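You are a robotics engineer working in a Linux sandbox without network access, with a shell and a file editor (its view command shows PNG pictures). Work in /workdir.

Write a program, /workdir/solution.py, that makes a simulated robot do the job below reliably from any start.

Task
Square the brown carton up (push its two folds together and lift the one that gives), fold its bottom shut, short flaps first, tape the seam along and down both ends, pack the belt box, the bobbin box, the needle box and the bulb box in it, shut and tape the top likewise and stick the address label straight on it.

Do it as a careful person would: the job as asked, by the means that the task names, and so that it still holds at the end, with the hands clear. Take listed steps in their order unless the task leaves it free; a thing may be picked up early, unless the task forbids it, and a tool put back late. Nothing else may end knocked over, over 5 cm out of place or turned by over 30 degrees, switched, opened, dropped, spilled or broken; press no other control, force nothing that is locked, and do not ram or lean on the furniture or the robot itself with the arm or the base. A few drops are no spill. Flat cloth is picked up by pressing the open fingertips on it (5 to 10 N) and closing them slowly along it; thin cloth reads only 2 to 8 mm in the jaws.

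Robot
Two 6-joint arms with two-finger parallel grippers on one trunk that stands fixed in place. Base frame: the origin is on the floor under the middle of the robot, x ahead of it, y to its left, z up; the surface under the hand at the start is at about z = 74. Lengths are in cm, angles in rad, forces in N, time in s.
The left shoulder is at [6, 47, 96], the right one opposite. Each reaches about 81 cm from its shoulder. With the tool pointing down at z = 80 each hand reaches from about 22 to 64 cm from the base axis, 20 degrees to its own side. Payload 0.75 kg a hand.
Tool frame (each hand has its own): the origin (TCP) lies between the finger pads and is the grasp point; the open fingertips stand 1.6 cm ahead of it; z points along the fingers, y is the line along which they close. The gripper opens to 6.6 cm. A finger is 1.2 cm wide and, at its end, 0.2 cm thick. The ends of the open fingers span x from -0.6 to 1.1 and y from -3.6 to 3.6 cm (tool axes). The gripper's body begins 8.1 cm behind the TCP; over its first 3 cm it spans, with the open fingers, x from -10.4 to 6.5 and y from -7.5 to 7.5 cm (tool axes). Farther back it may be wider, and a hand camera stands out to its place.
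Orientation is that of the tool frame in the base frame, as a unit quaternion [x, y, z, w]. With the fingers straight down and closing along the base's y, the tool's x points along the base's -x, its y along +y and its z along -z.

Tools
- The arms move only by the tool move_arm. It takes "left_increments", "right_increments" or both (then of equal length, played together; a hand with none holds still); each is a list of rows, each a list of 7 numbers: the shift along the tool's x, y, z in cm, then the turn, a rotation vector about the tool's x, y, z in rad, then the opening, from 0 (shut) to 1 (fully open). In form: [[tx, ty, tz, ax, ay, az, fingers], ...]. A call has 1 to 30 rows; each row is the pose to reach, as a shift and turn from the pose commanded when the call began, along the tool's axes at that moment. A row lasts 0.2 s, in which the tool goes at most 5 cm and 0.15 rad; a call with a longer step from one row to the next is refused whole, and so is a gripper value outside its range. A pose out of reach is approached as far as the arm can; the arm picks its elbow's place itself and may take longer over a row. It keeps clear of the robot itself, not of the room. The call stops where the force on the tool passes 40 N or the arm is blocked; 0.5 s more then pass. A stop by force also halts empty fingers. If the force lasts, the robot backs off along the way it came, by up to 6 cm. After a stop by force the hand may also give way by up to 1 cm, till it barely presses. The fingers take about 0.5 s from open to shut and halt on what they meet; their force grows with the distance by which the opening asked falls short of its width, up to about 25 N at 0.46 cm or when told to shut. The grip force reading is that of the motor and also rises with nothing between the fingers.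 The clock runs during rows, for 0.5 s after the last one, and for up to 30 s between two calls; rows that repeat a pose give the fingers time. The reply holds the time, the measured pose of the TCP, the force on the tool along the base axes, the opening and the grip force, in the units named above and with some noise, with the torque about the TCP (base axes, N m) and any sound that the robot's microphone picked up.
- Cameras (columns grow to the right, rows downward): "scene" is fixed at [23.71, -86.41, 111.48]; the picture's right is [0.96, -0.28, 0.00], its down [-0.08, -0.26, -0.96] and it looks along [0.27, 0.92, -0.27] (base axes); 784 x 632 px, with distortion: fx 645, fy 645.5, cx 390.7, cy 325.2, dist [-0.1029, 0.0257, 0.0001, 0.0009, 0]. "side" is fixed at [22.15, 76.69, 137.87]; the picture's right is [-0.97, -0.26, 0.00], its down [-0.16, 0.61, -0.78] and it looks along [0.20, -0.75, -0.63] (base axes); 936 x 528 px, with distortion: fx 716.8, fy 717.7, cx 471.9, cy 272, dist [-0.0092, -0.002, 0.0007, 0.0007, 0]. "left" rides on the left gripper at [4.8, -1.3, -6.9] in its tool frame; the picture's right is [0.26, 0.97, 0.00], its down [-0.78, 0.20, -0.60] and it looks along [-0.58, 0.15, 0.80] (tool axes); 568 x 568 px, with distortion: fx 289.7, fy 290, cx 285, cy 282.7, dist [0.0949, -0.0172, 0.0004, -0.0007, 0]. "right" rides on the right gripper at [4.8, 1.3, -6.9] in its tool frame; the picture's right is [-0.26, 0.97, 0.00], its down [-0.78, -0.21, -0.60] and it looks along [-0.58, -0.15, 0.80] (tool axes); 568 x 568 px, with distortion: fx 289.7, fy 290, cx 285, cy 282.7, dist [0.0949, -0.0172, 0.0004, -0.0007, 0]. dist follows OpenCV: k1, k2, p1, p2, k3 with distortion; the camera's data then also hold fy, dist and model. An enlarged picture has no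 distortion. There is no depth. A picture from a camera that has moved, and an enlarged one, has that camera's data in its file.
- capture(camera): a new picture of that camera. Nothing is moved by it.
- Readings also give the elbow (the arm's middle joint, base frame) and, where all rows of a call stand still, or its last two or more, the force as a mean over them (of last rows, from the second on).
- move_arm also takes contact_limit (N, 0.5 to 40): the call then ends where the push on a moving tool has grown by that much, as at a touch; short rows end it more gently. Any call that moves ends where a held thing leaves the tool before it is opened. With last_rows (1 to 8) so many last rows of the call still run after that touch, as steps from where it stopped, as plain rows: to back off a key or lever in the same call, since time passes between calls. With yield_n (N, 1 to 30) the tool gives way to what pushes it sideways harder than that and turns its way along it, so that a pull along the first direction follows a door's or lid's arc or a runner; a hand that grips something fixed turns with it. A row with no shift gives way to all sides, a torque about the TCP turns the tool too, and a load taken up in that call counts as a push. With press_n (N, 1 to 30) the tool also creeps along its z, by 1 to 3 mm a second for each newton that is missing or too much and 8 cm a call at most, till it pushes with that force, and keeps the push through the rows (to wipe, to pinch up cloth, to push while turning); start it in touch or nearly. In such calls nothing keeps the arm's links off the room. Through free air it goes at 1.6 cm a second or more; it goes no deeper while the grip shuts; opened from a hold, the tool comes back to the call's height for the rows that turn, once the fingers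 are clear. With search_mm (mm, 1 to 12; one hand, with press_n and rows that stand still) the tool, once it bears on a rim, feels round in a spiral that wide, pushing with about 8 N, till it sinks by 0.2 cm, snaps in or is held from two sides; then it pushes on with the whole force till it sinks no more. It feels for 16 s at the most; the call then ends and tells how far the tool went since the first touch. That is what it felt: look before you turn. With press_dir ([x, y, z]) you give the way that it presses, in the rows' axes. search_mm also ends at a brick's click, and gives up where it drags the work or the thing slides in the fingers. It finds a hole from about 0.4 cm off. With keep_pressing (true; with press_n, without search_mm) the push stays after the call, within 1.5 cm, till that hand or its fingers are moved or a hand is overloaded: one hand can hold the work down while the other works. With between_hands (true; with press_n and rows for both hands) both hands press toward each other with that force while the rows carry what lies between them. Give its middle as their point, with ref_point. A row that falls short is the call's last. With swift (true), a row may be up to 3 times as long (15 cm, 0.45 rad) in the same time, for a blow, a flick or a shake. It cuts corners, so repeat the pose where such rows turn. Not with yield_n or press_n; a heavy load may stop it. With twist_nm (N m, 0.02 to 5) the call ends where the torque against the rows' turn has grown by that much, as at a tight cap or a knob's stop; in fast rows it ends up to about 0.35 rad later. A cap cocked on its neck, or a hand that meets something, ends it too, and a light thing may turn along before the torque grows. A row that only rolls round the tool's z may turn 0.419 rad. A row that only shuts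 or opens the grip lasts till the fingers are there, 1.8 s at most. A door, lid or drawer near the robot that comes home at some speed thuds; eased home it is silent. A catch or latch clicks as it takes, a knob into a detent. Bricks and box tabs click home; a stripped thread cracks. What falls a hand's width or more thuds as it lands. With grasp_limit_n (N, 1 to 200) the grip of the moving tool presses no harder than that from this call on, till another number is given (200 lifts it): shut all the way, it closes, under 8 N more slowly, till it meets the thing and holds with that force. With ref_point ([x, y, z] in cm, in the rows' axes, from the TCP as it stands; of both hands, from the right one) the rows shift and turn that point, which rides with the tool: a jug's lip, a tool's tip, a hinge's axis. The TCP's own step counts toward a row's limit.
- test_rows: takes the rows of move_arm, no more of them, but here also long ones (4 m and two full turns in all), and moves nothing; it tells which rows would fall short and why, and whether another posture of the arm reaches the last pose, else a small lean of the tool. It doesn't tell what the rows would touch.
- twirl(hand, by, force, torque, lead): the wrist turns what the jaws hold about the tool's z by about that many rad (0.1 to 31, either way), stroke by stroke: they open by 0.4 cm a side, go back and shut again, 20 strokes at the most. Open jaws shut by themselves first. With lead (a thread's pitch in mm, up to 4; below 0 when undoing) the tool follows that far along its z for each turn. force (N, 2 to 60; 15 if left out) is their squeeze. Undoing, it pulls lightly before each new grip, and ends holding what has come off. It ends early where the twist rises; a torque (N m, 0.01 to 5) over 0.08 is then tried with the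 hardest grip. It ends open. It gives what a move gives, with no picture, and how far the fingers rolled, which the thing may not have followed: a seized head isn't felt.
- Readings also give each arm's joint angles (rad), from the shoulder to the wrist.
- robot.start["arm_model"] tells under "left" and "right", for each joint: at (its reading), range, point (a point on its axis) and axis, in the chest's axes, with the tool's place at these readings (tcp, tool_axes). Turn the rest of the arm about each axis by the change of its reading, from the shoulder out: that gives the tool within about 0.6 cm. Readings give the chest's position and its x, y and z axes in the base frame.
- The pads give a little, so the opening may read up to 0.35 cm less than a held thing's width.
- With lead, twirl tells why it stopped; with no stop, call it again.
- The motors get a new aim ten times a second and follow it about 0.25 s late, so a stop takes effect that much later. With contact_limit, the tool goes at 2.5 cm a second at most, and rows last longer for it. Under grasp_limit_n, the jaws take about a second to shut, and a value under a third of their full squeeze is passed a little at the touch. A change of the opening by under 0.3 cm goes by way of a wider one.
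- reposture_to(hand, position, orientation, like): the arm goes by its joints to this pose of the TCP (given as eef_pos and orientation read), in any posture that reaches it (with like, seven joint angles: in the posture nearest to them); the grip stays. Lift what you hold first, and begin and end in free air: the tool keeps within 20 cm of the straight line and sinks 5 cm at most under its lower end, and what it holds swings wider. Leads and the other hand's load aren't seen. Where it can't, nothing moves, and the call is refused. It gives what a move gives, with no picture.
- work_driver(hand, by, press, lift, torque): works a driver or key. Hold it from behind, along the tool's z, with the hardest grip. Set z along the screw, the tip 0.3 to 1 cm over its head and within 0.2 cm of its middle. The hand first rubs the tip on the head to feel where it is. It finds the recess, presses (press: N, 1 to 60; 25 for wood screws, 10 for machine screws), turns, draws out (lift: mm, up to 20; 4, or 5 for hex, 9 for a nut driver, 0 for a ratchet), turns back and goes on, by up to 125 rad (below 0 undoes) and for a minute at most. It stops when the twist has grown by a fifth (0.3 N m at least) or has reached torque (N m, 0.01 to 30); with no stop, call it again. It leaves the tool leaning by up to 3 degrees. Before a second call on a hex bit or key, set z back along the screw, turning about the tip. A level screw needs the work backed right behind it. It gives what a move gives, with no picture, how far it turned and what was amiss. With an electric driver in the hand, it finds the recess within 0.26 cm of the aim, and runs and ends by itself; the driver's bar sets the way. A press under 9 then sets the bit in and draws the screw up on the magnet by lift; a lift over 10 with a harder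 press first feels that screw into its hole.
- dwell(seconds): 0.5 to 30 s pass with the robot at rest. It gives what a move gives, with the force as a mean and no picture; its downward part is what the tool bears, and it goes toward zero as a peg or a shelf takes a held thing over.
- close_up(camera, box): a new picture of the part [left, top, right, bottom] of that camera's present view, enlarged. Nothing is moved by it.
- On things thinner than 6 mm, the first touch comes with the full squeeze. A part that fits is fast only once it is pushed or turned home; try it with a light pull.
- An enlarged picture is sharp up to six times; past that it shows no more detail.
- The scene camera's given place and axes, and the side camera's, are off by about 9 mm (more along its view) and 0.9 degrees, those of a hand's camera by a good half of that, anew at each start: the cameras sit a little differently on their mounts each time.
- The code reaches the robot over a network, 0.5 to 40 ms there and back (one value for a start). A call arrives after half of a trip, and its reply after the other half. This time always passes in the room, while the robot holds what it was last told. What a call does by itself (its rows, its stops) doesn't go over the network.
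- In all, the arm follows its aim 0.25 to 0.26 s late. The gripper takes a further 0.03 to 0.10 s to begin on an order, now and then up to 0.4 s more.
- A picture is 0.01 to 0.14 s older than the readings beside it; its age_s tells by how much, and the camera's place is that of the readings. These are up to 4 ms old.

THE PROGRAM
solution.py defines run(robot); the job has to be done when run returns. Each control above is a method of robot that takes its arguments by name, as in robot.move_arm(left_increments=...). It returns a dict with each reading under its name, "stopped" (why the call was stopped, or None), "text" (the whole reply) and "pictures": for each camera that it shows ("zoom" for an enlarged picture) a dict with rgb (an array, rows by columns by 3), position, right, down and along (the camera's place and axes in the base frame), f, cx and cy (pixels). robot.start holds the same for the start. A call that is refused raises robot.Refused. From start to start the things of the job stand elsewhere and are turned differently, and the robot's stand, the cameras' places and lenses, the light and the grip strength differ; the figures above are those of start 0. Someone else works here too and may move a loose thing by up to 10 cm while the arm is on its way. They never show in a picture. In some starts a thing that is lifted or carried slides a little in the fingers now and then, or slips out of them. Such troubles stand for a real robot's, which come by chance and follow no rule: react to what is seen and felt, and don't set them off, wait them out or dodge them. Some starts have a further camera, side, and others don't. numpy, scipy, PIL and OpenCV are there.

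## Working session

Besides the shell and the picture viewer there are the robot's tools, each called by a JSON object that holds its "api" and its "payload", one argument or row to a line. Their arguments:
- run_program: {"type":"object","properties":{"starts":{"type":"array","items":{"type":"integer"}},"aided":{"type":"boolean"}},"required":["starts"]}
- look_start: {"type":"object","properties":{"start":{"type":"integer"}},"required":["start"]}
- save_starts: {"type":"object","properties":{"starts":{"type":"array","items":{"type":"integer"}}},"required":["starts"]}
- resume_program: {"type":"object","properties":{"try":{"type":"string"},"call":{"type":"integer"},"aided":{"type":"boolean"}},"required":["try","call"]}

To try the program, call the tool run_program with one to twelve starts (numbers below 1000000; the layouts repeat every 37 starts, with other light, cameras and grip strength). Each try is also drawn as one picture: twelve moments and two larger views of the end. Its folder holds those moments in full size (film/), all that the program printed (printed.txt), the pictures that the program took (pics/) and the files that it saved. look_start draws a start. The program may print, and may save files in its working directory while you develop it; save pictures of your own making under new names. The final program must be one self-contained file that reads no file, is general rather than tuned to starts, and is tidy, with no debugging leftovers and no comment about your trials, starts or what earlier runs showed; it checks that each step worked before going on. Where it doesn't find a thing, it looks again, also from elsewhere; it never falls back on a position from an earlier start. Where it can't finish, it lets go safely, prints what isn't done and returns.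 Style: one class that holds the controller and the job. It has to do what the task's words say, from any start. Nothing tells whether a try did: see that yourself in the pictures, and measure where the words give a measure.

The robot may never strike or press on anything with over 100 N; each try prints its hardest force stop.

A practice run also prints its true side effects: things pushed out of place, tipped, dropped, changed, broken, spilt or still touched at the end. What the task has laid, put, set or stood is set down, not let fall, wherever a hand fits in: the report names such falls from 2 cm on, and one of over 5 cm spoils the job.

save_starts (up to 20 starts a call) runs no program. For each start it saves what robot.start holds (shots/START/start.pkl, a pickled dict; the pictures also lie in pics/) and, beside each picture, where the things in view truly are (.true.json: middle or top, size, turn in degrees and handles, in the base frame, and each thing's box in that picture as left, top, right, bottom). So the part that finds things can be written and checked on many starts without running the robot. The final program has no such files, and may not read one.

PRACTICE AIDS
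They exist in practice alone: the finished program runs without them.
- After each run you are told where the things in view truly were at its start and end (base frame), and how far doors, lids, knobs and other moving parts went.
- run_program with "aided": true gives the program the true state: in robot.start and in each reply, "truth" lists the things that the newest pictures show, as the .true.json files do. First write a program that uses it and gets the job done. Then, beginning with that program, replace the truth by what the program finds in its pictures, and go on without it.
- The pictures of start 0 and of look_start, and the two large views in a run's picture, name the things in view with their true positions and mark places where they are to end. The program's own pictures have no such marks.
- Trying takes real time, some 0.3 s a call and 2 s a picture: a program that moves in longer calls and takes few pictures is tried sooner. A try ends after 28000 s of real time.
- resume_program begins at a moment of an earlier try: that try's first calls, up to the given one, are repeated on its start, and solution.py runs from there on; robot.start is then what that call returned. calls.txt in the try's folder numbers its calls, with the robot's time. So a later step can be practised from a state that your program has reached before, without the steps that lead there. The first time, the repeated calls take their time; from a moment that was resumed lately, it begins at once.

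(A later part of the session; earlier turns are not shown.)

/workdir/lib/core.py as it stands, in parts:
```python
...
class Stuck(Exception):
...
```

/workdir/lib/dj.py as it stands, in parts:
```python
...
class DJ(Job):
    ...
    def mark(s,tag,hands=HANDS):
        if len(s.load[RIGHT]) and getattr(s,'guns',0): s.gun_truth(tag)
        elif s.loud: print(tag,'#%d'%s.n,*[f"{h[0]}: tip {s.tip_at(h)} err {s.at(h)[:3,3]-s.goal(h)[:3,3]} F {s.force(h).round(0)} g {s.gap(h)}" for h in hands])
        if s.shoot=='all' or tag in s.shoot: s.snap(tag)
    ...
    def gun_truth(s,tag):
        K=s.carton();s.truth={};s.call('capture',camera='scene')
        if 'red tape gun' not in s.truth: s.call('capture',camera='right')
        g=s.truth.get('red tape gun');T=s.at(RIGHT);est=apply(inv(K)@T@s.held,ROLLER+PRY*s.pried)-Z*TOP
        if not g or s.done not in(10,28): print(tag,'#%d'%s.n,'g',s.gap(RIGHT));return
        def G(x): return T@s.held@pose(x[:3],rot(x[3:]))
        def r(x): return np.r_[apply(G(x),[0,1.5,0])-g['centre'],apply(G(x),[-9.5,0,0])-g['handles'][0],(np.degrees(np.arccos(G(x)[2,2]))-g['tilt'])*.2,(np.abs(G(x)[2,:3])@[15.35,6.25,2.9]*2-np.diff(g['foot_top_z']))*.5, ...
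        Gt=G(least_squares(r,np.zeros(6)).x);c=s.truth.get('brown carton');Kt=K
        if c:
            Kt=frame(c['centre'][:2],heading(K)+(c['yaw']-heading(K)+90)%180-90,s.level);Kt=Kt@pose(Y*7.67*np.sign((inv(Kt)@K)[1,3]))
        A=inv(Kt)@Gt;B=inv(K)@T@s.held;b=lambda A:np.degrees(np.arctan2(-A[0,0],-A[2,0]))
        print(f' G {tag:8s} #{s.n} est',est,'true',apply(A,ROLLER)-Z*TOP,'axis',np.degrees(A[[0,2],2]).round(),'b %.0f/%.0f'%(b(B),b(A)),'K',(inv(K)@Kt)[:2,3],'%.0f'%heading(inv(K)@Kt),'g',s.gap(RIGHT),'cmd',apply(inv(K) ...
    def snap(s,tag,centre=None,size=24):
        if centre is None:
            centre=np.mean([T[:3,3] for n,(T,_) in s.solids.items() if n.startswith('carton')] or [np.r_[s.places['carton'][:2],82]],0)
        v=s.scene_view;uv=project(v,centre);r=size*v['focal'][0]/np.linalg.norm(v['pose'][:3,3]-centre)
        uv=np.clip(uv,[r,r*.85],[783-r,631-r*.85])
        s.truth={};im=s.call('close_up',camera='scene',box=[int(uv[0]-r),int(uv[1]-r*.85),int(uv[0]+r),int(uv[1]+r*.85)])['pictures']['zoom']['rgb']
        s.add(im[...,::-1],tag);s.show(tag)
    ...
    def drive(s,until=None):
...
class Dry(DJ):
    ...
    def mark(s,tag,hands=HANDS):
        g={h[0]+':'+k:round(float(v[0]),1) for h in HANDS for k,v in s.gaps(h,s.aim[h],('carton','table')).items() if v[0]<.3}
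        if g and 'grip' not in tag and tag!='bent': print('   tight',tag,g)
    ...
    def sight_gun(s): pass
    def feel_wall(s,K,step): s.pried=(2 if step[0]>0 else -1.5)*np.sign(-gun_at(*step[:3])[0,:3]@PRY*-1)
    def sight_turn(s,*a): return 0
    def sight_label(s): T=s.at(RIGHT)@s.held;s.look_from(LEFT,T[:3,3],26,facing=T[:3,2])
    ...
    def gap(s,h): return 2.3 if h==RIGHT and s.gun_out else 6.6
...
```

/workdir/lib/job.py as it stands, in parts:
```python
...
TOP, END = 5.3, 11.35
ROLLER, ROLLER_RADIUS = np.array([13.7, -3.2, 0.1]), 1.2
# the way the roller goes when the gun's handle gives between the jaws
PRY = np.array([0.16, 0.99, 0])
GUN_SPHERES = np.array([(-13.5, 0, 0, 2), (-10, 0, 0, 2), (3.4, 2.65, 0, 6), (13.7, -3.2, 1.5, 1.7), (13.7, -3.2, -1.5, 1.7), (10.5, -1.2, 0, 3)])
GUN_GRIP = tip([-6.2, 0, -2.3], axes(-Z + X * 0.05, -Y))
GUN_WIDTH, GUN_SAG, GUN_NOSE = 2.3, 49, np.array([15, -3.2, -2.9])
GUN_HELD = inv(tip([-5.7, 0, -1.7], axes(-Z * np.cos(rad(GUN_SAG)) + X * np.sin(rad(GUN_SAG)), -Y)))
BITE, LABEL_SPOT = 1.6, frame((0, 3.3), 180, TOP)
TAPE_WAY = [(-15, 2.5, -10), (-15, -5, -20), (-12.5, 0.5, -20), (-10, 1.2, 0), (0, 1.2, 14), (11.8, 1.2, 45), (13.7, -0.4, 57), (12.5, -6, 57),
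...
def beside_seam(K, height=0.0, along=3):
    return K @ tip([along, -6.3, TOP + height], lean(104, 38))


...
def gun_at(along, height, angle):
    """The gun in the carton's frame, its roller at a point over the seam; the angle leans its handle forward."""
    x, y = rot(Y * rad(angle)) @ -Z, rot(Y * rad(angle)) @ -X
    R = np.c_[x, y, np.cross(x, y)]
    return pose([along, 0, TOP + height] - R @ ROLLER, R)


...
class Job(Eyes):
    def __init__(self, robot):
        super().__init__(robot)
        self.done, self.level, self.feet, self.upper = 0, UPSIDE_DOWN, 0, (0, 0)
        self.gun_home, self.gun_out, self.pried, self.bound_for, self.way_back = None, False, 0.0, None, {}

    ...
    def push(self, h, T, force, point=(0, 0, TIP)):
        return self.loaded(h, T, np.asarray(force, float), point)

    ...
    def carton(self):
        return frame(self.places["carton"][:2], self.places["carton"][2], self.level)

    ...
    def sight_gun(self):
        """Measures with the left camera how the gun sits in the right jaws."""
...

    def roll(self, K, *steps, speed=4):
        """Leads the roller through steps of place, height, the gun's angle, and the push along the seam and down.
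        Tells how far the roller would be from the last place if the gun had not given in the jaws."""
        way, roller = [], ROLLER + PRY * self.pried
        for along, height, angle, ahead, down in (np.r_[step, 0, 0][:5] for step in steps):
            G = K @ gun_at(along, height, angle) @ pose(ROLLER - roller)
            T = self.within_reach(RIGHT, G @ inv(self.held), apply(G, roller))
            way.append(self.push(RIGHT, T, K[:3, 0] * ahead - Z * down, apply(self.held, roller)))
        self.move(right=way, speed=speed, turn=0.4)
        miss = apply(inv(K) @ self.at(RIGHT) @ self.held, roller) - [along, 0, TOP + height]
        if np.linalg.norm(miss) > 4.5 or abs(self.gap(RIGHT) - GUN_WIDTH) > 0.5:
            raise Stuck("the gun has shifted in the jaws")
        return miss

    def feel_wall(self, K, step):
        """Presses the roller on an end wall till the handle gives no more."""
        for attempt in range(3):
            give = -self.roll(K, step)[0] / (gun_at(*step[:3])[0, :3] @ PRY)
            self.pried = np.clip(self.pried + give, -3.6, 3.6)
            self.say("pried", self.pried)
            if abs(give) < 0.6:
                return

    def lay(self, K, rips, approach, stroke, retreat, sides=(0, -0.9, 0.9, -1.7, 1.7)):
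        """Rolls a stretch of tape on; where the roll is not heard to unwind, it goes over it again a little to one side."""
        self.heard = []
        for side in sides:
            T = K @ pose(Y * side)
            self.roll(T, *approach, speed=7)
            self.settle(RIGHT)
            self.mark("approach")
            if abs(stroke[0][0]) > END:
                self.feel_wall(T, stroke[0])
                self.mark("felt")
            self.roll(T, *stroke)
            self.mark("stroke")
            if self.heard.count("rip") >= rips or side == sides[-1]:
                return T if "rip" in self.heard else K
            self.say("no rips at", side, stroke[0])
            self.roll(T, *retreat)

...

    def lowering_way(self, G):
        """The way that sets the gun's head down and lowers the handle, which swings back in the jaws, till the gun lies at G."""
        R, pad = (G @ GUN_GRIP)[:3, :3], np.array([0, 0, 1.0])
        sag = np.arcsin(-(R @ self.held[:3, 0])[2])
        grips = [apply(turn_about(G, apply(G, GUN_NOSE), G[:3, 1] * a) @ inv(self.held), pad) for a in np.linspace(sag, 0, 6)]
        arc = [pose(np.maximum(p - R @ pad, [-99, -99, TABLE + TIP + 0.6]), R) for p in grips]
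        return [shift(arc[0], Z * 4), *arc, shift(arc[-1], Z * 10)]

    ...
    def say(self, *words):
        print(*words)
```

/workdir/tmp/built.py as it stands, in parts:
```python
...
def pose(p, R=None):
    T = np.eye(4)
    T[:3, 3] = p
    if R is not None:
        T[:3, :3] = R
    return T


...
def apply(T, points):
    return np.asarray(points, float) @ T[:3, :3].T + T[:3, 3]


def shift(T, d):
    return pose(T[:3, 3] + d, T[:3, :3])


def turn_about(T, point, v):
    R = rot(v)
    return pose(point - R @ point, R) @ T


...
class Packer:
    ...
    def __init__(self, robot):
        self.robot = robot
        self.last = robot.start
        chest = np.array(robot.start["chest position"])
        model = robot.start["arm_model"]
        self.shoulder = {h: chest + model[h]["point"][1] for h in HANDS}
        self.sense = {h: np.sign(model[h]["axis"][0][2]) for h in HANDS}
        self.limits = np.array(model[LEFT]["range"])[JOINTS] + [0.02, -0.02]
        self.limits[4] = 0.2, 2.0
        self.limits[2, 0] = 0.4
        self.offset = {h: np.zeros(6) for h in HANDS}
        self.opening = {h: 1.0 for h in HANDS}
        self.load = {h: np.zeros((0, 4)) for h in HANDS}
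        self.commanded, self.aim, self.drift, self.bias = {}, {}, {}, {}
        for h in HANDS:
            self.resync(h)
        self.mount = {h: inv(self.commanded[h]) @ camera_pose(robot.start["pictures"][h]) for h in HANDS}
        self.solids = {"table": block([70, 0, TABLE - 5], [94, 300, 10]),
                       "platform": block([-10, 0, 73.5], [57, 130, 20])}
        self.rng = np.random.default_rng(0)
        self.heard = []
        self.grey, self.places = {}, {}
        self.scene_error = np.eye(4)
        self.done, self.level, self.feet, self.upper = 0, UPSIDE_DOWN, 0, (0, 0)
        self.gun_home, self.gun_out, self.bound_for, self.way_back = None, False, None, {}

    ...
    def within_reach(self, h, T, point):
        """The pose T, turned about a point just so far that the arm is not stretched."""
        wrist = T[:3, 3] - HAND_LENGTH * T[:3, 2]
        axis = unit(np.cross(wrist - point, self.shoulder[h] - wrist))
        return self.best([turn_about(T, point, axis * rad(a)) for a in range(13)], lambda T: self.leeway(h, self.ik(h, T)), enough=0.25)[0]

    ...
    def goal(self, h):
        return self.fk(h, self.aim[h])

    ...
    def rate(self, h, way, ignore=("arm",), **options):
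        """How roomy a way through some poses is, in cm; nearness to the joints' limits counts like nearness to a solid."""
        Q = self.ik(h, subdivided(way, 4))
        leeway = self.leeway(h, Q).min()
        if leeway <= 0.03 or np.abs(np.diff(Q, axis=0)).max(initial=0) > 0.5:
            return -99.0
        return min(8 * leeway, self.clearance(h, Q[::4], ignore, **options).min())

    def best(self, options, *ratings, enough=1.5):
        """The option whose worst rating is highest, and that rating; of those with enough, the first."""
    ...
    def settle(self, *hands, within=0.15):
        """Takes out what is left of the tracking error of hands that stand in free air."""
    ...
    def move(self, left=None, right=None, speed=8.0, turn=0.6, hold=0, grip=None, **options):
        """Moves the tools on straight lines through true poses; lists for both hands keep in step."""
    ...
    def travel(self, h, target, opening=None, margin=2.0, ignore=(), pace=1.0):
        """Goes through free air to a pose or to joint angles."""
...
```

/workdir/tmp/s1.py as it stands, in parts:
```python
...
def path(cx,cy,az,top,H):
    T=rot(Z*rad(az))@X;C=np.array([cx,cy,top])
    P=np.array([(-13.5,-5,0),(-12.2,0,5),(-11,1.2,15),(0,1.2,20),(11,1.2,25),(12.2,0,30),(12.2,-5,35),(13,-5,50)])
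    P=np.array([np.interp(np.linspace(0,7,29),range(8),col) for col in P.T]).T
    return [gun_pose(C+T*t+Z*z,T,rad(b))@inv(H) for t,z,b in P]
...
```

```bash
cd /workdir && python - <<'E'
s=open('lib/job.py').read()
a=s.index('    def roll(self, K');b=s.index('    def lowering_way')
new='''    def roll(self, K, *steps, speed=4):
        """Leads the roller through steps of place, height, the gun's angle, and the push along the seam and down."""
        way = []
        for along, height, angle, ahead, down in (np.r_[step, 0, 0][:5] for step in steps):
            G = K @ gun_at(along, height, angle)
            T = self.within_reach(RIGHT, G @ inv(self.held), apply(G, ROLLER))
            way.append(self.push(RIGHT, T, K[:3, 0] * ahead - Z * down, apply(self.held, ROLLER)))
        self.move(right=way, speed=speed, turn=0.4)
        miss = apply(self.at(RIGHT) @ self.held, ROLLER) - apply(G, ROLLER)
        if np.linalg.norm(miss) > 5 or abs(self.gap(RIGHT) - GUN_WIDTH) > 0.5:
            raise Stuck("the gun has shifted in the jaws")

    def lay(self, K, rips, approach, stroke, retreat, sides=(0, -0.9, 0.9, -1.7, 0)):
        """Rolls a stretch of tape on; where the roll is not heard to unwind, it goes over it again a little to one side."""
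        self.heard = []
        for count, side in enumerate(sides, 1):
            T = K @ pose(Y * side)
            self.roll(T, *approach, speed=7)
            self.settle(RIGHT)
            self.mark("approach")
            self.roll(T, *stroke)
            self.mark("stroke")
            if count == len(sides) or self.heard.count("rip") >= rips:
                return T
            self.say("no rips at", side, stroke[0])
            self.roll(T, *retreat)

    def wall_angle(self, K, height):
        """The angle that points the gun as squarely at the near end as the hand has room for; the jaws are then twisted least."""
        ways = {angle: [K @ gun_at(WALL - depth, height, angle) @ inv(self.held) for depth in (0, 2)] for angle in range(78, 55, -2)}
        return self.best(ways, lambda angle: self.rate(RIGHT, ways[angle], ("arm", "carton")), enough=0.7)[0]

    def tape(self):
        """Rolls the tape up the far end, along the seam and down the near end, and cuts it."""
        K, top = self.carton(), ROLLER_RADIUS
        G = K @ gun_at(-15, 2.5, -10)
        self.travel(RIGHT, self.within_reach(RIGHT, G @ inv(self.held), apply(G, ROLLER)), pace=0.6, margin=1)
        self.sight_gun()
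        self.lay(K, 1, [(-15.5, 0, -15), (-15, -5, -20)], [(-WALL, -5, -20, 2), (-WALL, -5, -20, 6), (-WALL, -0.5, -20, 6), (-WALL, 0.5, -20, 4)],
                 [(-WALL, 0.5, -20), (-15, 0.5, -20)])
        self.roll(K, (-WALL, 1, -20), (-WALL - 0.3, top + 1.5, -10))
        T = self.lay(K, 2, [(-9.6, top + 1.5, 0)], [(-9.6, top, 0, 0, 8), (-2.5, top, 6, 1, 8), (-2.5, top, 6, 0, 8)],
                     [(-2.5, top + 1.5, 6)]) @ pose(-Y * 0.5)
        self.move(left=shift(self.goal(LEFT), Z * 7))
        self.travel(LEFT, beside_seam(K, 3), opening=0, margin=1)
        self.move(left=self.push(LEFT, beside_seam(K), -12 * Z), speed=5)
        self.roll(T, (2, top, 11, 1, 10), (10.3, top, 16, 1, 10))
        self.mark("at 10")
        self.roll(T, (11.8, top, 45, 1, 6), (WALL, top + 0.3, 48), (WALL + 1.2, top + 0.5, 55))
        self.last_wall(T)
        self.cut(K)
        self.move(left=shift(self.goal(LEFT), Z * 7))

    force = 5.5

    def last_wall(self, T):
        down = [(height, self.wall_angle(T, height)) for height in (0.3, -2, -3.6, -4.8)]
        self.say("angles", down)
        self.lay(T, 2, [(WALL + 1.2, *down[0])], [(WALL, *step, -self.force) for step in down], [(WALL + 1.2, *down[-1])], (0, -0.9, 0.9, -1.7))

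    def cut(self, K):
        """Tips the gun back and draws it away from the near end till the tape is heard to snap."""
        self.heard = []
        self.roll(K, (WALL, -5, 62), (WALL, -6, 50), (WALL + 2, -6.5, 30), (18, -5, 22), speed=6)
        for at in ((19, 1, 15), (19, 5, 10), (22, 5, 10)):
            if "snap" not in self.heard:
                self.roll(K, at, speed=6)
        self.mark("cut")

'''
s=s[:a]+new+s[b:]
s=s.replace('''# the way the roller goes when the gun's handle gives between the jaws
PRY = np.array([0.16, 0.99, 0])
''','WALL = END + ROLLER_RADIUS\n')
s=s.replace("self.gun_home, self.gun_out, self.pried, self.bound_for, self.way_back = None, False, 0.0, None, {}","self.gun_home, self.gun_out, self.bound_for, self.way_back = None, False, None, {}")
open('lib/job.py','w').write(s)
d=open('lib/dj.py').read()
d=d.replace("ROLLER+PRY*s.pried","ROLLER").replace("    def feel_wall(s,K,step): s.pried=(2 if step[0]>0 else -1.5)*np.sign(-gun_at(*step[:3])[0,:3]@PRY*-1)\n","")
d=d.replace("'g',s.gap(RIGHT),'cmd'","'g',s.gap(RIGHT),s.last['right_grip_force'],'cmd'")
open('lib/dj.py','w').write(d)
E
cat > solution.py <<'E'
import sys; sys.path.insert(0,'/workdir/lib')
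from dj import *
class V(DJ):
    def last_wall(s,T):
        down=[(h,s.wall_angle(T,h)) for h in (0.3,-2,-3.6,-4.8)];s.say(down)
        s.roll(T,(WALL+1.2,*down[0]),speed=7);s.settle(RIGHT);s.mark('approach')
        s.roll(T,(WALL,*down[0],-3));s.mark('3N')
        for st in down:
            s.roll(T,(WALL,*st,-5.5));s.mark('step')
def run(robot):
    c=V(robot);c.guns=1;c.loud=True;c.shoot=('cut',);c.patience=0
    c.drive("check the")
E
```

```text
(no output)
```

{"api": "resume_program", "payload": {
  "try": "100_start20",
  "call": 272,
  "aided": true
}}

```text
start 20: the program ran to its end; ended at 526 s after 70 calls; force stops 0; side effects: none; picture: runs/101_start20/film.png
truly, at the start (base frame, cm): brown carton middle [44.4, -8.4, 74.2], turned -105.0 degrees; belt box middle [53.8, 17.8, 75.9], turned -86.0 degrees; brown carton inside top [40.1, -7.3, 81.8], turned -105.0 degrees; bobbin box middle [45.3, 17.0, 75.8], turned -91.0 degrees; needle box middle [35.2, 21.3, 75.6], turned 0.0 degrees; bulb box middle [35.5, 12.8, 76.1], turned 5.0 degrees; address label middle [67.5, -35.7, 81.5], turned -91.0 degrees; brown carton back bottom flap middle [32.0, -20.6, 75.1], turned to 0.0 degrees (shut 90.0, open 0.0); brown carton right bottom flap middle [31.5, -24.1, 74.4], turned to -0.0 degrees (shut 90.0, open 0.0); brown carton front bottom flap middle [35.8, -6.2, 74.2], turned to 0.0 degrees (shut 90.0, open 0.0); brown carton left bottom flap middle [37.1, -2.9, 74.8], turned to 0.0 degrees (shut 90.0, open 0.0); brown carton back wall middle [40.6, -22.9, 75.1], turned to 178.0 degrees (shut 90.0, open 0.0); order tray middle [43.8, 17.4, 74.6], turned -88.0 degrees; brown carton right wall middle [39.7, -26.3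, 74.4], turned to 2.0 degrees (shut 90.0, open 0.0); brown carton left wall middle [45.3, -5.0, 74.8], turned to 2.0 degrees (shut 90.0, open 0.0); brown carton back top flap middle [49.2, -25.2, 75.1], turned to 0.0 degrees (shut 90.0, open 0.0)
truly, at the end (base frame, cm): brown carton middle [33.6, -16.3, 86.6], turned -37.0 degrees; belt box middle [53.8, 17.9, 75.9], turned -86.0 degrees; brown carton inside top [38.2, -10.2, 91.1], turned -37.0 degrees; bobbin box middle [45.3, 17.1, 75.8], turned -91.0 degrees; needle box middle [35.2, 21.4, 75.6], turned 0.0 degrees; bulb box middle [35.5, 12.9, 76.1], turned 5.0 degrees; address label middle [67.5, -35.7, 81.5], turned -91.0 degrees; brown carton right wall middle [47.3, -16.9, 86.6], turned to 88.9 degrees (shut 90.0, open 0.0); brown carton right bottom flap middle [44.2, -14.6, 91.1], turned to 93.6 degrees (shut 90.0, open 0.0); brown carton front bottom flap middle [35.9, -13.3, 91.7], turned to 90.4 degrees (shut 90.0, open 0.0); brown carton right top flap middle [47.3, -16.9, 78.2], turned to -0.0 degrees (shut 90.0, open 0.0); brown carton left wall middle [29.3, -3.6, 86.6], turned to 88.9 degrees (shut 90.0, open 0.0); brown carton back bottom flap middle [40.7, -7.2, 91.7], turned to 90.5 degrees (shut 90.0, open 0.0); red tape gun middle [43.1, -51.7, 76.9], turned -21.0 degrees; label feeder middle [70.1, -35.7, 77.7], turned -91.0 degrees; brown carton left bottom flap middle [32.3, -5.9, 91.0], turned to 94.1 degrees (shut 90.0, open 0.0)
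truly, parts that move: brown carton back bottom flap turns from 90 (shut) to 0 (open) degrees: 0 at the start, -1.5 to 90.6 on the way, 90.5 at the end; brown carton right bottom flap turns from 90 (shut) to 0 (open) degrees: -0 at the start, -1.6 to 152.6 on the way, 93.6 at the end; brown carton front bottom flap turns from 90 (shut) to 0 (open) degrees: 0 at the start, -1.5 to 90.5 on the way, 90.4 at the end; brown carton left bottom flap turns from 90 (shut) to 0 (open) degrees: 0 at the start, -3.4 to 154.7 on the way, 94.1 at the end; brown carton back wall turns from 90 (shut) to 0 (open) degrees: 178 at the start, 45 to 178 on the way, 91.1 at the end; brown carton right wall turns from 90 (shut) to 0 (open) degrees: 2 at the start, 2 to 135 on the way, 88.9 at the end; brown carton left wall turns from 90 (shut) to 0 (open) degrees: 2 at the start, 2 to 135 on the way, 88.9 at the end; brown carton back top flap turns from 90 (shut) to 0 (open) degrees: 0 at the start, 0 to 1.5 on the way, 1.3 at the end
resume /workdir/runs/100_start20/s272.pkl 0.08
   gun [ 0.3 -0.  -0.6  0.6  0.4 -0.4] [[109, 125], [15, 18]]
 G approach #279 est [-14.8  -0.1  -5.1] true [-15.    0.   -5.1] axis [-0.  0.] b -20/-20 K [0.1 0.2] 0 g 2.18 20.0 cmd [-15.  -0.  -5.]
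   ! 280 ['heard: rip, rip']
 G stroke   #281 est [-10.4  -0.2   1.8] true [-12.3   0.5   0.9] axis [-2.  1.] b -22/-17 K [0.1 0.2] 0 g 2.3 19.9 cmd [-9.8 -0.4  1. ]
 G approach #287 est [-9.7 -0.1  2.6] true [-10.   -0.6   2.3] axis [-1. -2.] b 0/1 K [0.1 0.2] 0 g 2.16 19.4 cmd [-9.6 -0.   2.7]
   ! 288 ['heard: rip, rip, rip']
 G stroke   #289 est [-2.6 -0.   1.3] true [-1.2  0.5  1.4] axis [0. 1.] b 6/2 K [0.1 0.2] 0 g 2.27 20.0 cmd [-2.4  1.4 -0.8]
   ! 293 ['heard: rip, rip, rip, snap']
 G at 10    #294 est [12.   0.5 -0.8] true [12.6  3.  -0.6] axis [-1.  8.] b 15/13 K [0.1 0. ] -1 g 2.24 20.4 cmd [11.6  1.2 -1.4]
   [(0.3, 78), (-2, 78), (-3.6, 78), (-4.8, 78)]
 G approach #300 est [13.7 -0.4  0.4] true [14.3  1.9 -0.8] axis [2. 5.] b 78/74 K [0.1 0. ] -1 g 2.21 19.7 cmd [13.8 -0.5  0.3]
 G 3N       #302 est [11.9 -0.4  0.6] true [12.7  2.2 -0.8] axis [4. 3.] b 78/72 K [0.1 0. ] -1 g 2.21 19.9 cmd [11.3 -0.4  0.5]
 G step     #304 est [11.2 -0.2  0.9] true [13.1  5.  -1.2] axis [17. -5.] b 79/71 K [0.1 0. ] -1 g 2.27 20.1 cmd [10.3 -0.3  0.7]
 G step     #306 est [11.1 -0.4 -0.7] true [13.1  4.8 -3. ] axis [18. -6.] b 78/70 K [0.1 0. ] -1 g 2.24 20.4 cmd [10.3 -0.3 -1.6]
 G step     #308 est [11.1 -0.5 -2.4] true [13.   4.5 -4.7] axis [17. -6.] b 78/70 K [0.1 0. ] -1 g 2.24 20.0 cmd [10.3 -0.3 -3.2]
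 G step     #310 est [11.1 -0.4 -3.7] true [13.1  4.8 -6. ] axis [17. -6.] b 78/70 K [0.1 0. ] -1 g 2.24 19.7 cmd [10.2 -0.2 -4.4]
 G cut      #315 est [21.8  0.7  6. ] true [22.6  4.   6.2] axis [1. 5.] b 10/8 K [0.1 0. ] -1 g 2.1 20.2 cmd [22. -0.  5.]
   T cut [33.6, -16.3, 86.6]y-37.0t90 bbf:90 fbf:90 lbf:94 rbf:94 rw:89
== 11 tape the bottom #317
over its place #323 g 2.1
laid #325 g 1.96
   MOVED red tape gun #255..328 by [ 0.6 -0.1  0. ] tilt 0
== 12 put the tape gun back #329
   standing [ 38.2 -10.4 144.2  90.3  90.   90.1  90.   86.6]
   bare left 0.0 [-1.3  1.3]
Could not check the bottom's tape: a stretch of the seam is bare.
   at 341 ['check_tape:783']
   T trouble [33.6, -16.3, 86.6]y-37.0t90 bbf:90 fbf:90 lbf:94 rbf:94 rw:89
real 183s
```

```bash
cd /workdir && python - <<'E'
d=open('lib/dj.py').read()
d=d.replace("Gt=G(least_squares(r,np.zeros(6)).x);","xx=least_squares(r,np.zeros(6)).x;Gt=G(xx);")
d=d.replace("'g',s.gap(RIGHT),s.last['right_grip_force'],'cmd'","'g',s.gap(RIGHT),'rot',np.degrees(xx[3:]).round(),'cmd'")
open('lib/dj.py','w').write(d)
E
cat > solution.py <<'E'
import sys; sys.path.insert(0,'/workdir/lib')
from dj import *
PIVOT=np.array([-5.5,0,-1.35])
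class V(DJ):
    bank=0;twist=0
    def roll(self, K, *steps, speed=4):
        way = []
        for along, height, angle, ahead, down in (np.r_[step, 0, 0][:5] for step in steps):
            G = K @ gun_at(along, height, angle)
            B = turn_about(G,apply(G,PIVOT),G[:3,1]*rad(self.bank))
            B = turn_about(B,apply(G,ROLLER),G[:3,0]*rad(self.twist))
            T = self.within_reach(RIGHT, B @ inv(self.held), apply(G, ROLLER))
            way.append(self.push(RIGHT, T, K[:3, 0] * ahead - Z * down, apply(self.held, ROLLER)))
        self.move(right=way, speed=speed, turn=0.4)
    def tape(self):
        K, top = self.carton(), ROLLER_RADIUS
        G = K @ gun_at(-15, 2.5, -10)
        self.travel(RIGHT, self.within_reach(RIGHT, G @ inv(self.held), apply(G, ROLLER)), pace=0.6, margin=1)
        self.sight_gun()
        self.lay(K, 1, [(-15.5, 0, -15), (-15, -5, -20)], [(-WALL, -5, -20, 2), (-WALL, -5, -20, 6), (-WALL, -0.5, -20, 6), (-WALL, 0.5, -20, 4)],
                 [(-WALL, 0.5, -20), (-15, 0.5, -20)])
        self.roll(K, (-WALL, 1, -20), (-WALL - 0.3, top + 1.5, -10))
        self.bank=2
        T = self.lay(K, 2, [(-9.6, top + 1.5, 0)], [(-9.6, top, 0, 0, 7), (-2.5, top, 6, 0, 7)], [(-2.5, top + 1.5, 6)]) @ pose(-Y * 0.5)
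        self.move(left=shift(self.goal(LEFT), Z * 7))
        self.travel(LEFT, beside_seam(K, 3), opening=0, margin=1)
        self.move(left=self.push(LEFT, beside_seam(K), -12 * Z), speed=5)
        self.mark('left')
        self.roll(T, (2, top, 16, 0, 8));self.mark('at 2')
        self.roll(T, (6, top, 22, 0, 8));self.mark('at 6')
        self.roll(T, (10.8, top, 22, 0, 8))
        self.mark("at 10")
        self.roll(T, (12, top, 40, 0, 5), (WALL, top + 0.5, 48), (WALL + 1.2, top + 0.5, 55))
        self.mark('corner')
        down=[(h,self.wall_angle(T,h)) for h in (0.3,-2,-3.6,-4.8)];self.say(down)
        self.bank=4;self.twist=-25
        self.roll(T,(WALL+1.5,*down[0]),speed=7);self.move(right=self.goal(RIGHT),hold=5);self.mark('seat')
        self.twist=0
        self.roll(T,(WALL+1.2,*down[0]),speed=7);self.settle(RIGHT);self.mark('approach')
        self.roll(T,(WALL,*down[0],-3));self.mark('3N')
        for st in down:
            self.roll(T,(WALL,*st,-6));self.mark('step')
        self.bank=0
        self.cut(K)
        self.move(left=shift(self.goal(LEFT), Z * 7))
def run(robot):
    c=V(robot);c.guns=1;c.loud=True;c.shoot=('seat',);c.patience=0
    G=gun_at(0,0,78);print((turn_about(G,G[:3,3],G[:3,0]*rad(-25)))[:3,2], apply(turn_about(G,apply(G,PIVOT),G[:3,1]*rad(4)),ROLLER))
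    c.drive("tape the")
E
python - <<'E'
import sys; sys.path.insert(0,'/workdir/lib')
from dj import *
PIVOT=np.array([-5.5,0,-1.35])
G=gun_at(0,0,78);print((turn_about(G,G[:3,3],G[:3,0]*rad(-25)))[:3,2], apply(turn_about(G,apply(G,PIVOT),G[:3,1]*rad(4)),ROLLER))
E
```

```text
[-0.1  0.9  0.4] [-0.1 -1.3  5.3]
```

{"api": "resume_program", "payload": {
  "try": "100_start20",
  "call": 272,
  "aided": true
}}

```text
start 20: the program ran to its end; ended at 492 s after 52 calls; force stops 0; side effects: pk gun is still touched; picture: runs/102_start20/film.png
truly, at the start (base frame, cm): brown carton middle [44.4, -8.4, 74.2], turned -105.0 degrees; belt box middle [53.8, 17.8, 75.9], turned -86.0 degrees; brown carton inside top [40.1, -7.3, 81.8], turned -105.0 degrees; bobbin box middle [45.3, 17.0, 75.8], turned -91.0 degrees; needle box middle [35.2, 21.3, 75.6], turned 0.0 degrees; bulb box middle [35.5, 12.8, 76.1], turned 5.0 degrees; address label middle [67.5, -35.7, 81.5], turned -91.0 degrees; brown carton back bottom flap middle [32.0, -20.6, 75.1], turned to 0.0 degrees (shut 90.0, open 0.0); brown carton right bottom flap middle [31.5, -24.1, 74.4], turned to -0.0 degrees (shut 90.0, open 0.0); brown carton front bottom flap middle [35.8, -6.2, 74.2], turned to 0.0 degrees (shut 90.0, open 0.0); brown carton left bottom flap middle [37.1, -2.9, 74.8], turned to 0.0 degrees (shut 90.0, open 0.0); brown carton back wall middle [40.6, -22.9, 75.1], turned to 178.0 degrees (shut 90.0, open 0.0); order tray middle [43.8, 17.4, 74.6], turned -88.0 degrees; brown carton right wall middle [39.7, -26.3, 74.4], turned to 2.0 degrees (shut 90.0, open 0.0); brown carton left wall middle [45.3, -5.0, 74.8], turned to 2.0 degrees (shut 90.0, open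 0.0); brown carton back top flap middle [49.2, -25.2, 75.1], turned to 0.0 degrees (shut 90.0, open 0.0)
truly, at the end (base frame, cm): brown carton middle [33.6, -16.4, 86.6], turned -36.0 degrees; belt box middle [53.8, 17.9, 75.9], turned -86.0 degrees; brown carton inside top [38.2, -10.2, 91.1], turned -36.0 degrees; bobbin box middle [45.3, 17.1, 75.8], turned -91.0 degrees; needle box middle [35.2, 21.4, 75.6], turned 0.0 degrees; bulb box middle [35.5, 12.9, 76.1], turned 5.0 degrees; address label middle [67.5, -35.7, 81.5], turned -91.0 degrees; brown carton back bottom flap middle [40.7, -7.2, 91.7], turned to 90.5 degrees (shut 90.0, open 0.0); red tape gun middle [22.3, -0.9, 107.4], turned -68.0 degrees; brown carton left bottom flap middle [32.4, -5.9, 91.0], turned to 94.1 degrees (shut 90.0, open 0.0); brown carton back wall middle [43.0, -4.2, 86.6], turned to 91.1 degrees (shut 90.0, open 0.0); brown carton front bottom flap middle [35.9, -13.3, 91.7], turned to 90.4 degrees (shut 90.0, open 0.0); brown carton left wall middle [29.3, -3.6, 86.6], turned to 88.9 degrees (shut 90.0, open 0.0); brown carton right bottom flap middle [44.3, -14.6, 91.1], turned to 93.4 degrees (shut 90.0, open 0.0); brown carton back top flap middle [42.9, -4.2, 77.8], turned to 1.3 degrees (shut 90.0, open 0.0); brown carton right wall middle [47.3, -16.9, 86.6], turned to 88.9 degrees (shut 90.0, open 0.0)
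truly, parts that move: brown carton back bottom flap turns from 90 (shut) to 0 (open) degrees: 0 at the start, 0 to 90.5 on the way, 90.5 at the end; brown carton right bottom flap turns from 90 (shut) to 0 (open) degrees: -0 at the start, -0 to 93.9 on the way, 93.4 at the end; brown carton front bottom flap turns from 90 (shut) to 0 (open) degrees: 0 at the start, 0 to 90.5 on the way, 90.4 at the end; brown carton left bottom flap turns from 90 (shut) to 0 (open) degrees: 0 at the start, 0 to 94.4 on the way, 94.1 at the end; brown carton back wall turns from 90 (shut) to 0 (open) degrees: 178 at the start, 91.1 to 178 on the way, 91.1 at the end; brown carton right wall turns from 90 (shut) to 0 (open) degrees: 2 at the start, 2 to 88.9 on the way, 88.9 at the end; brown carton left wall turns from 90 (shut) to 0 (open) degrees: 2 at the start, 2 to 88.9 on the way, 88.9 at the end; brown carton back top flap turns from 90 (shut) to 0 (open) degrees: 0 at the start, 0 to 1.7 on the way, 1.3 at the end
0. -2.  6.] cmd [-9.8 -0.4  1. ]
 G approach #287 est [-9.5 -0.8  2.8] true [-10.   -1.2   2.5] axis [ 0. -4.] b -0/1 K [0.1 0.2] 0 g 2.16 rot [0. 2. 1.] cmd [-9.6 -0.7  2.7]
   ! 288 ['heard: rip, rip, rip']
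 G stroke   #289 est [-2.8 -0.6  1.4] true [-1.9  0.7  1.4] axis [1. 1.] b 6/3 K [0.1 0.2] 0 g 2.21 rot [ 0. -3. -3.] cmd [-2.4  0.6 -0.7]
 G left     #293 est [-2.6 -0.6  1.5] true [-1.9  0.6  1.4] axis [1. 0.] b 6/3 K [0.2 0. ] 0 g 2.21 rot [ 0. -2. -3.] cmd [-2.4  0.6 -0.7]
 G at 2     #295 est [ 1.8 -1.2  1.1] true [-0.1  0.6  1.5] axis [1. 2.] b 17/21 K [0.2 0. ] 0 g 2.3 rot [ 0. -4.  5.] cmd [ 2.4  0.3 -1. ]
   ! 296 ['heard: rip, rip']
 G at 6     #297 est [ 5.8 -0.9  0.8] true [3.8 0.9 1.6] axis [1. 3.] b 22/28 K [0.2 0. ] 0 g 2.3 rot [-1. -4.  5.] cmd [ 6.7  0.2 -1. ]
   ! 298 ['heard: rip']
 G at 10    #299 est [10.6 -1.   0.8] true [8.6 1.3 1.6] axis [-0.  4.] b 23/28 K [0.1 0. ] -1 g 2.3 rot [-1. -5.  6.] cmd [11.4  0.1 -1. ]
   ! 300 ['heard: rip']
 G corner   #301 est [14.6 -1.3  1.3] true [15.7 -0.2 -0. ] axis [-2. -1.] b 54/49 K [0.1 0. ] -1 g 2.3 rot [ 1. -1. -6.] cmd [13.7 -1.2  1.7]
   [(0.3, 78), (-2, 78), (-3.6, 78), (-4.8, 78)]
 G seat     #304 est [14.8 -2.  -0.5] true [15.2 -0.5 -2. ] axis [-10.  22.] b 76/71 K [0.1 0. ] -1 g 2.3 rot [ 0. -0. -6.] cmd [14.1 -1.7 -0.3]
   T seat [33.6, -16.3, 86.6]y-37.0t90 bbf:90 fbf:90 lbf:94 rbf:94 rw:89
 G approach #310 est [13.8 -2.   0.4] true [14.4 -1.1 -1.4] axis [-4. -2.] b 78/72 K [0.1 0. ] -1 g 2.27 rot [ 2. -1. -6.] cmd [13.7 -1.8  0.3]
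   ! 311 ['heard: rip']
 G 3N       #312 est [11.9 -1.9  0.3] true [12.6  0.1 -1.8] axis [ 1. -5.] b 78/72 K [0.1 0. ] -1 g 2.27 rot [ 5. -5. -6.] cmd [11.2 -1.7  0.5]
 G step     #314 est [11.7 -1.7  0.5] true [12.6  0.3 -1.9] axis [ 2. -5.] b 78/71 K [0.1 0. ] -1 g 2.32 rot [ 5. -5. -7.] cmd [ 9.9 -1.5  0.7]
   ! 315 ['heard: rip']
 G step     #316 est [11.6 -1.7 -1.1] true [12.5  0.3 -3.7] axis [ 4. -6.] b 78/70 K [0.2 0. ] 0 g 2.35 rot [ 7. -6. -7.] cmd [ 9.8 -1.5 -1.6]
 G step     #318 est [11.6 -1.7 -2.8] true [12.5  0.4 -5.4] axis [ 5. -6.] b 78/70 K [0.2 0. ] 0 g 2.35 rot [ 7. -6. -8.] cmd [ 9.8 -1.5 -3.2]
 G step     #320 est [11.5 -1.7 -3.9] true [12.6  0.6 -6.5] axis [ 6. -7.] b 78/70 K [0.2 0. ] 0 g 2.35 rot [ 8. -7. -8.] cmd [ 9.8 -1.5 -4.4]
   ! 322 ['heard: snap']
 G cut      #323 est [18.7  0.5  1.2] true [20.2  2.8  1.1] axis [3. 4.] b 15/11 K [0.2 0. ] 0 g 2.24 rot [ 2. -5. -4.] cmd [19. -0.  1.]
== 11 tape the bottom #324
real 175s
```

```bash
cd /workdir && python - <<'E'
s=open('lib/job.py').read()
a=s.index('    def roll(self, K');b=s.index('    def lowering_way')
new='''    def roll(self, K, *steps, sway=np.eye(4), speed=4):
        """Leads the roller through steps of place, height, the gun's angle, and the push along the seam and down."""
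        way = []
        for along, height, angle, ahead, down in (np.r_[step, 0, 0][:5] for step in steps):
            G = K @ gun_at(along, height, angle) @ sway
            T = self.within_reach(RIGHT, G @ inv(self.held), apply(G, ROLLER))
            way.append(self.push(RIGHT, T, K[:3, 0] * ahead - Z * down, apply(self.held, ROLLER)))
        self.move(right=way, speed=speed, turn=0.4)
        miss = apply(self.at(RIGHT) @ self.held, ROLLER) - apply(G, ROLLER)
        if np.linalg.norm(miss) > 5 or abs(self.gap(RIGHT) - GUN_WIDTH) > 0.5:
            raise Stuck("the gun has shifted in the jaws")

    def lay(self, K, rips, approach, stroke, retreat, sway=np.eye(4)):
        """Rolls a stretch of tape on; where the roll is not heard to unwind, it goes over it again a little to one side."""
        self.heard = []
        for side in (0, -0.9, 0.9, -1.7):
            T = K @ pose(Y * side)
            self.roll(T, *approach, sway=sway, speed=7)
            self.settle(RIGHT)
            self.mark("approach")
            self.roll(T, *stroke, sway=sway)
            self.mark("stroke")
            if self.heard.count("rip") >= rips:
                return T
            self.say("no rips at", side, stroke[0])
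            self.roll(T, *retreat, sway=sway)
        return K

    def wall_angle(self, K, height):
        """The angle that points the gun as squarely at the near end as the hand has room for; the jaws are then twisted least."""
        ways = {angle: [K @ gun_at(WALL - depth, height, angle) @ BRACED @ inv(self.held) for depth in (0, 2)] for angle in range(78, 55, -2)}
        return self.best(ways, lambda angle: self.rate(RIGHT, ways[angle], ("arm", "carton")), enough=0.7)[0]

    def tape(self):
        """Rolls the tape up the far end, along the seam and down the near end, and cuts it.
        Pressed on, the gun swings a little toward the hand, so it is led that much to the other side."""
        K, top = self.carton(), ROLLER_RADIUS
        G = K @ gun_at(-15, 2.5, -10)
        self.travel(RIGHT, self.within_reach(RIGHT, G @ inv(self.held), apply(G, ROLLER)), pace=0.6, margin=1)
        self.sight_gun()
        self.lay(K @ pose(-Y * 0.3), 1, [(-15.5, 0, -15), (-15, -5, -20)],
                 [(-WALL, -5, -20, 2), (-WALL, -5, -20, 6), (-WALL, -0.5, -20, 6), (-WALL, 0.5, -20, 4)], [(-WALL, 0.5, -20), (-15, 0.5, -20)])
        self.roll(K, (-WALL, 1, -20), (-WALL - 0.3, top + 1.5, -10))
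        T = self.lay(K @ pose(-Y * 0.2), 2, [(-9.8, top + 1.5, 0)], [(-9.8, top, 0, 0, 7.5), (-2.5, top, 6, 0, 7.5)], [(-2.5, top + 1.5, 6)])
        self.move(left=shift(self.goal(LEFT), Z * 7))
        self.travel(LEFT, beside_seam(K, 3), opening=0, margin=1)
        self.move(left=self.push(LEFT, beside_seam(K), -12 * Z), speed=5)
        self.roll(T @ pose(-Y * 0.8), (2, top, 14, 0, 8.5), (10.5, top, 17, 0, 8.5))
        self.mark("at 10")
        self.roll(T @ pose(-Y * 0.8), (12, top, 40, 0, 5), (WALL, top + 0.5, 48))
        self.roll(T, (WALL + 1.2, top + 0.7, 55), sway=SEATED)
        self.mark("seat")
        T, down = T @ pose(-Y * 0.5), [(height, self.wall_angle(T, height)) for height in (0.3, -2, -4, -5.8)]
        self.say("angles", down)
        self.lay(T, 2, [(WALL + 1.2, *down[0])], [(WALL, *down[0], -3), *[(WALL, *step, -6) for step in down]], [(WALL + 1.2, *down[-1])], BRACED)
        self.cut(K)
        self.move(left=shift(self.goal(LEFT), Z * 7))

    def cut(self, K):
        """Tips the gun back and draws it away from the near end till the tape is heard to snap."""
        self.heard = []
        self.roll(K, (WALL, -5.8, 62), (WALL, -6, 50), (WALL + 2, -6.5, 30), (18, -5, 22), speed=6)
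        for at in ((19, 1, 15), (19, 5, 10), (22, 5, 10)):
            if "snap" not in self.heard:
                self.roll(K, at, speed=6)
        self.mark("cut")

'''
s=s[:a]+new+s[b:]
s=s.replace('''BITE, LABEL_SPOT =''','''# the gun rolled so that its weight seats it against the palm, and swung so that a push on the roller does not buckle it
SEATED, BRACED = turn_about(np.eye(4), ROLLER, -X * rad(22)), turn_about(np.eye(4), np.array([-5.5, 0, -1.35]), Y * rad(3.5))
BITE, LABEL_SPOT =''')
open('lib/job.py','w').write(s)
E
cat > solution.py <<'E'
import sys; sys.path.insert(0,'/workdir/lib')
from dj import *
def run(robot):
    c=DJ(robot);c.guns=1;c.loud=True;c.shoot=();c.patience=0
    c.drive("check the")
E
```

```text
(no output)
```

{"api": "resume_program", "payload": {
  "try": "100_start20",
  "call": 272,
  "aided": true
}}

```text
start 20: the program ran to its end; ended at 527 s after 65 calls; force stops 0; side effects: none; picture: runs/103_start20/film.png
truly, at the start (base frame, cm): brown carton middle [44.4, -8.4, 74.2], turned -105.0 degrees; belt box middle [53.8, 17.8, 75.9], turned -86.0 degrees; brown carton inside top [40.1, -7.3, 81.8], turned -105.0 degrees; bobbin box middle [45.3, 17.0, 75.8], turned -91.0 degrees; needle box middle [35.2, 21.3, 75.6], turned 0.0 degrees; bulb box middle [35.5, 12.8, 76.1], turned 5.0 degrees; address label middle [67.5, -35.7, 81.5], turned -91.0 degrees; brown carton back bottom flap middle [32.0, -20.6, 75.1], turned to 0.0 degrees (shut 90.0, open 0.0); brown carton right bottom flap middle [31.5, -24.1, 74.4], turned to -0.0 degrees (shut 90.0, open 0.0); brown carton front bottom flap middle [35.8, -6.2, 74.2], turned to 0.0 degrees (shut 90.0, open 0.0); brown carton left bottom flap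 middle [37.1, -2.9, 74.8], turned to 0.0 degrees (shut 90.0, open 0.0); brown carton back wall middle [40.6, -22.9, 75.1], turned to 178.0 degrees (shut 90.0, open 0.0); order tray middle [43.8, 17.4, 74.6], turned -88.0 degrees; brown carton right wall middle [39.7, -26.3, 74.4], turned to 2.0 degrees (shut 90.0, open 0.0); brown carton left wall middle [45.3, -5.0, 74.8], turned to 2.0 degrees (shut 90.0, open 0.0); brown carton back top flap middle [49.2, -25.2, 75.1], turned to 0.0 degrees (shut 90.0, open 0.0)
truly, at the end (base frame, cm): brown carton middle [33.6, -16.3, 86.6], turned -37.0 degrees; belt box middle [53.8, 17.9, 75.9], turned -86.0 degrees; brown carton inside top [38.2, -10.1, 91.1], turned -37.0 degrees; bobbin box middle [45.3, 17.1, 75.8], turned -91.0 degrees; needle box middle [35.2, 21.4, 75.6], turned 0.0 degrees; bulb box middle [35.5, 12.9, 76.1], turned 5.0 degrees; address label middle [67.5, -35.7, 81.5], turned -91.0 degrees; brown carton left wall middle [29.3, -3.5, 86.6], turned to 88.9 degrees (shut 90.0, open 0.0); brown carton left bottom flap middle [32.3, -5.8, 91.0], turned to 94.1 degrees (shut 90.0, open 0.0); brown carton right wall middle [47.3, -16.9, 86.6], turned to 88.9 degrees (shut 90.0, open 0.0); brown carton right bottom flap middle [44.3, -14.5, 91.1], turned to 93.5 degrees (shut 90.0, open 0.0); brown carton front bottom flap middle [35.9, -13.2, 91.7], turned to 90.4 degrees (shut 90.0, open 0.0); brown carton left top flap middle [29.3, -3.5, 78.2], turned to 0.0 degrees (shut 90.0, open 0.0); brown carton right top flap middle [47.3, -16.9, 78.2], turned to -0.0 degrees (shut 90.0, open 0.0); red tape gun middle [43.2, -51.1, 76.9], turned -22.0 degrees; label feeder middle [70.1, -35.7, 77.7], turned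 -91.0 degrees
truly, parts that move: brown carton back bottom flap turns from 90 (shut) to 0 (open) degrees: 0 at the start, 0 to 90.5 on the way, 90.5 at the end; brown carton right bottom flap turns from 90 (shut) to 0 (open) degrees: -0 at the start, -0 to 93.7 on the way, 93.5 at the end; brown carton front bottom flap turns from 90 (shut) to 0 (open) degrees: 0 at the start, 0 to 90.5 on the way, 90.4 at the end; brown carton left bottom flap turns from 90 (shut) to 0 (open) degrees: 0 at the start, 0 to 94.2 on the way, 94.1 at the end; brown carton back wall turns from 90 (shut) to 0 (open) degrees: 178 at the start, 91.1 to 178 on the way, 91.1 at the end; brown carton right wall turns from 90 (shut) to 0 (open) degrees: 2 at the start, 2 to 88.9 on the way, 88.9 at the end; brown carton left wall turns from 90 (shut) to 0 (open) degrees: 2 at the start, 2 to 88.9 on the way, 88.9 at the end; brown carton back top flap turns from 90 (shut) to 0 (open) degrees: 0 at the start, 0 to 1.8 on the way, 1.5 at the end
resume /workdir/runs/100_start20/s272.pkl 0.08
   gun [ 0.3 -0.  -0.6  0.4  0.3 -0.2] [[109, 125], [15, 18]]
 G approach #279 est [-14.8  -0.3  -5.3] true [-15.2  -0.3  -5.3] axis [-0.  0.] b -20/-20 K [0.1 0.2] 0 g 2.18 rot [-0.  0.  0.] cmd [-15.   -0.3  -5. ]
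   ! 280 ['heard: rip, rip']
 G stroke   #281 est [-10.6  -0.4   1.2] true [-12.8   0.    0.2] axis [-2.  1.] b -22/-16 K [0.1 0.2] 0 g 2.35 rot [-0. -1.  6.] cmd [-9.8 -0.7  1. ]
 G approach #286 est [-10.   -0.1   2.7] true [-10.8  -0.3   2.4] axis [-0. -1.] b 0/2 K [0.1 0.2] 0 g 2.18 rot [-0.  1.  2.] cmd [-9.8 -0.2  2.7]
   ! 287 ['heard: rip, rip, rip']
 G stroke   #288 est [-2.9 -0.   1.6] true [-2.9  0.5  1.4] axis [0. 1.] b 6/6 K [0.1 0.2] 0 g 2.16 rot [-0. -1. -0.] cmd [-2.4  1.1 -0.7]
   ! 292 ['heard: rip, rip, rip']
 G at 10    #293 est [10.6 -0.8  1. ] true [8.7 2.6 1.7] axis [0. 9.] b 17/22 K [0.1 0. ] -1 g 2.24 rot [-2. -8.  5.] cmd [11.   0.4 -1. ]
 G seat     #296 est [14.4 -0.5  2.2] true [15.   0.6  1.4] axis [-15.  17.] b 55/51 K [0.1 0. ] -1 g 2.24 rot [-2.  1. -4.] cmd [13.8 -0.2  1.9]
   angles [(0.3, 78), (-2, 78), (-4, 78), (-5.8, 78)]
 G approach #301 est [13.6 -2.   0.1] true [13.9 -1.2 -1.4] axis [-5.  1.] b 78/73 K [0.1 0. ] -1 g 2.24 rot [-2.  0. -5.] cmd [13.7 -1.9  0.3]
   ! 302 ['heard: snap, rip']
 G stroke   #303 est [11.6 -1.8 -5. ] true [12.8  1.8 -7.7] axis [10. -8.] b 78/70 K [0.1 0. ] -1 g 2.35 rot [ 10. -11.  -7.] cmd [ 9.8 -1.5 -5.4]
   no rips at 0 (12.549999999999999, 0.3, 78, -3)
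 G approach #307 est [13.8 -2.8  0.2] true [15.   0.8 -2.4] axis [ 8. -8.] b 78/70 K [0.1 0. ] -1 g 2.35 rot [ 10. -10.  -7.] cmd [13.7 -2.8  0.3]
   ! 308 ['heard: rip']
 G stroke   #309 est [11.3 -2.7 -4.8] true [12.9  1.2 -7.9] axis [11. -8.] b 78/69 K [0.1 0. ] -1 g 2.41 rot [ 11. -12.  -8.] cmd [ 9.7 -2.4 -5.5]
   ! 311 ['heard: snap']
 G cut      #312 est [18.6  0.5  1.3] true [20.   3.3  1.2] axis [1. 5.] b 16/12 K [0.1 0. ] -1 g 2.24 rot [ 1. -5. -4.] cmd [19. -0.  1.]
== 11 tape the bottom #313
over its place #318 g 2.21
laid #320 g 2.18
   MOVED red tape gun #255..323 by [0.7 0.5 0. ] tilt 0
== 12 put the tape gun back #324
   standing [ 38.2 -10.4 144.   90.6  90.   90.4  90.   86.5]
   bare left 0.0 [-1.3]
Could not check the bottom's tape: a stretch of the seam is bare.
   at 336 ['check_tape:783']
   T trouble [33.6, -16.3, 86.6]y-37.0t90 fbf:90 lbf:94 rbf:94 rw:89
real 171s
```

```bash
cd /workdir
cat > solution.py <<'E'
import sys; sys.path.insert(0,'/workdir/lib')
from dj import *
class V(DJ):
    def tape(self):
        K, top = self.carton(), ROLLER_RADIUS
        G = K @ gun_at(-15, 2.5, -10)
        self.travel(RIGHT, self.within_reach(RIGHT, G @ inv(self.held), apply(G, ROLLER)), pace=0.6, margin=1)
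        self.sight_gun()
        T=K@pose(-Y*.5)
        self.roll(T,(-15.5, 0, -15), (-15, -5, -20),speed=7);self.settle(RIGHT)
        self.roll(T,(-WALL, -5, -20, 2), (-WALL, -5, -20, 5), (-WALL, -0.5, -20, 5), (-WALL, 0.5, -20, 4));self.mark('wall 5')
        self.roll(T, (-WALL, 1, -20), (-WALL - 0.3, top + 1.5, -10),(-9.8, top + 1.5, 0));self.settle(RIGHT);self.mark('over')
        self.roll(T,(-9.8, top, 0, 0, 6), (-2.5, top, 6, 0, 6));self.mark('top 6')
        self.move(left=shift(self.goal(LEFT), Z * 7))
        self.travel(LEFT, beside_seam(K, 3), opening=0, margin=1)
        self.move(left=self.push(LEFT, beside_seam(K), -12 * Z), speed=5)
        for f in (2,3.5,5):
            self.roll(T, (-2, top, 8, 0, f),(2, top, 13, 0, f), (10.5, top, 15, 0, f));self.mark(f'top {f}')
            if f<5: self.roll(T,(10.5,top+1.2,15),(-2,top+1.2,8),speed=8)
        self.roll(T, (12, top, 40, 0, 4), (WALL, top + 0.5, 48))
        down = [(height, self.wall_angle(T, height)) for height in (0.8, -2, -4, -5.3)]
        for f in (2,3,4,5):
            self.roll(T, (WALL + 1.2, top + 0.7, 55), sway=SEATED,speed=7)
            self.roll(T,(WALL + 1.2, *down[0]),sway=BRACED,speed=7);self.settle(RIGHT);self.mark('approach')
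            self.roll(T,*[(WALL, *step, -f) for step in down],sway=BRACED);self.mark(f'wall {f}')
            if f<5: self.roll(T,(WALL + 1.2, *down[-1]),(WALL + 1.2, *down[0]),sway=BRACED,speed=7)
        self.cut(K)
        self.move(left=shift(self.goal(LEFT), Z * 7))
def run(robot):
    c=V(robot);c.guns=1;c.loud=True;c.shoot=();c.patience=0
    c.drive("tape the")
E
```

```text
(no output)
```

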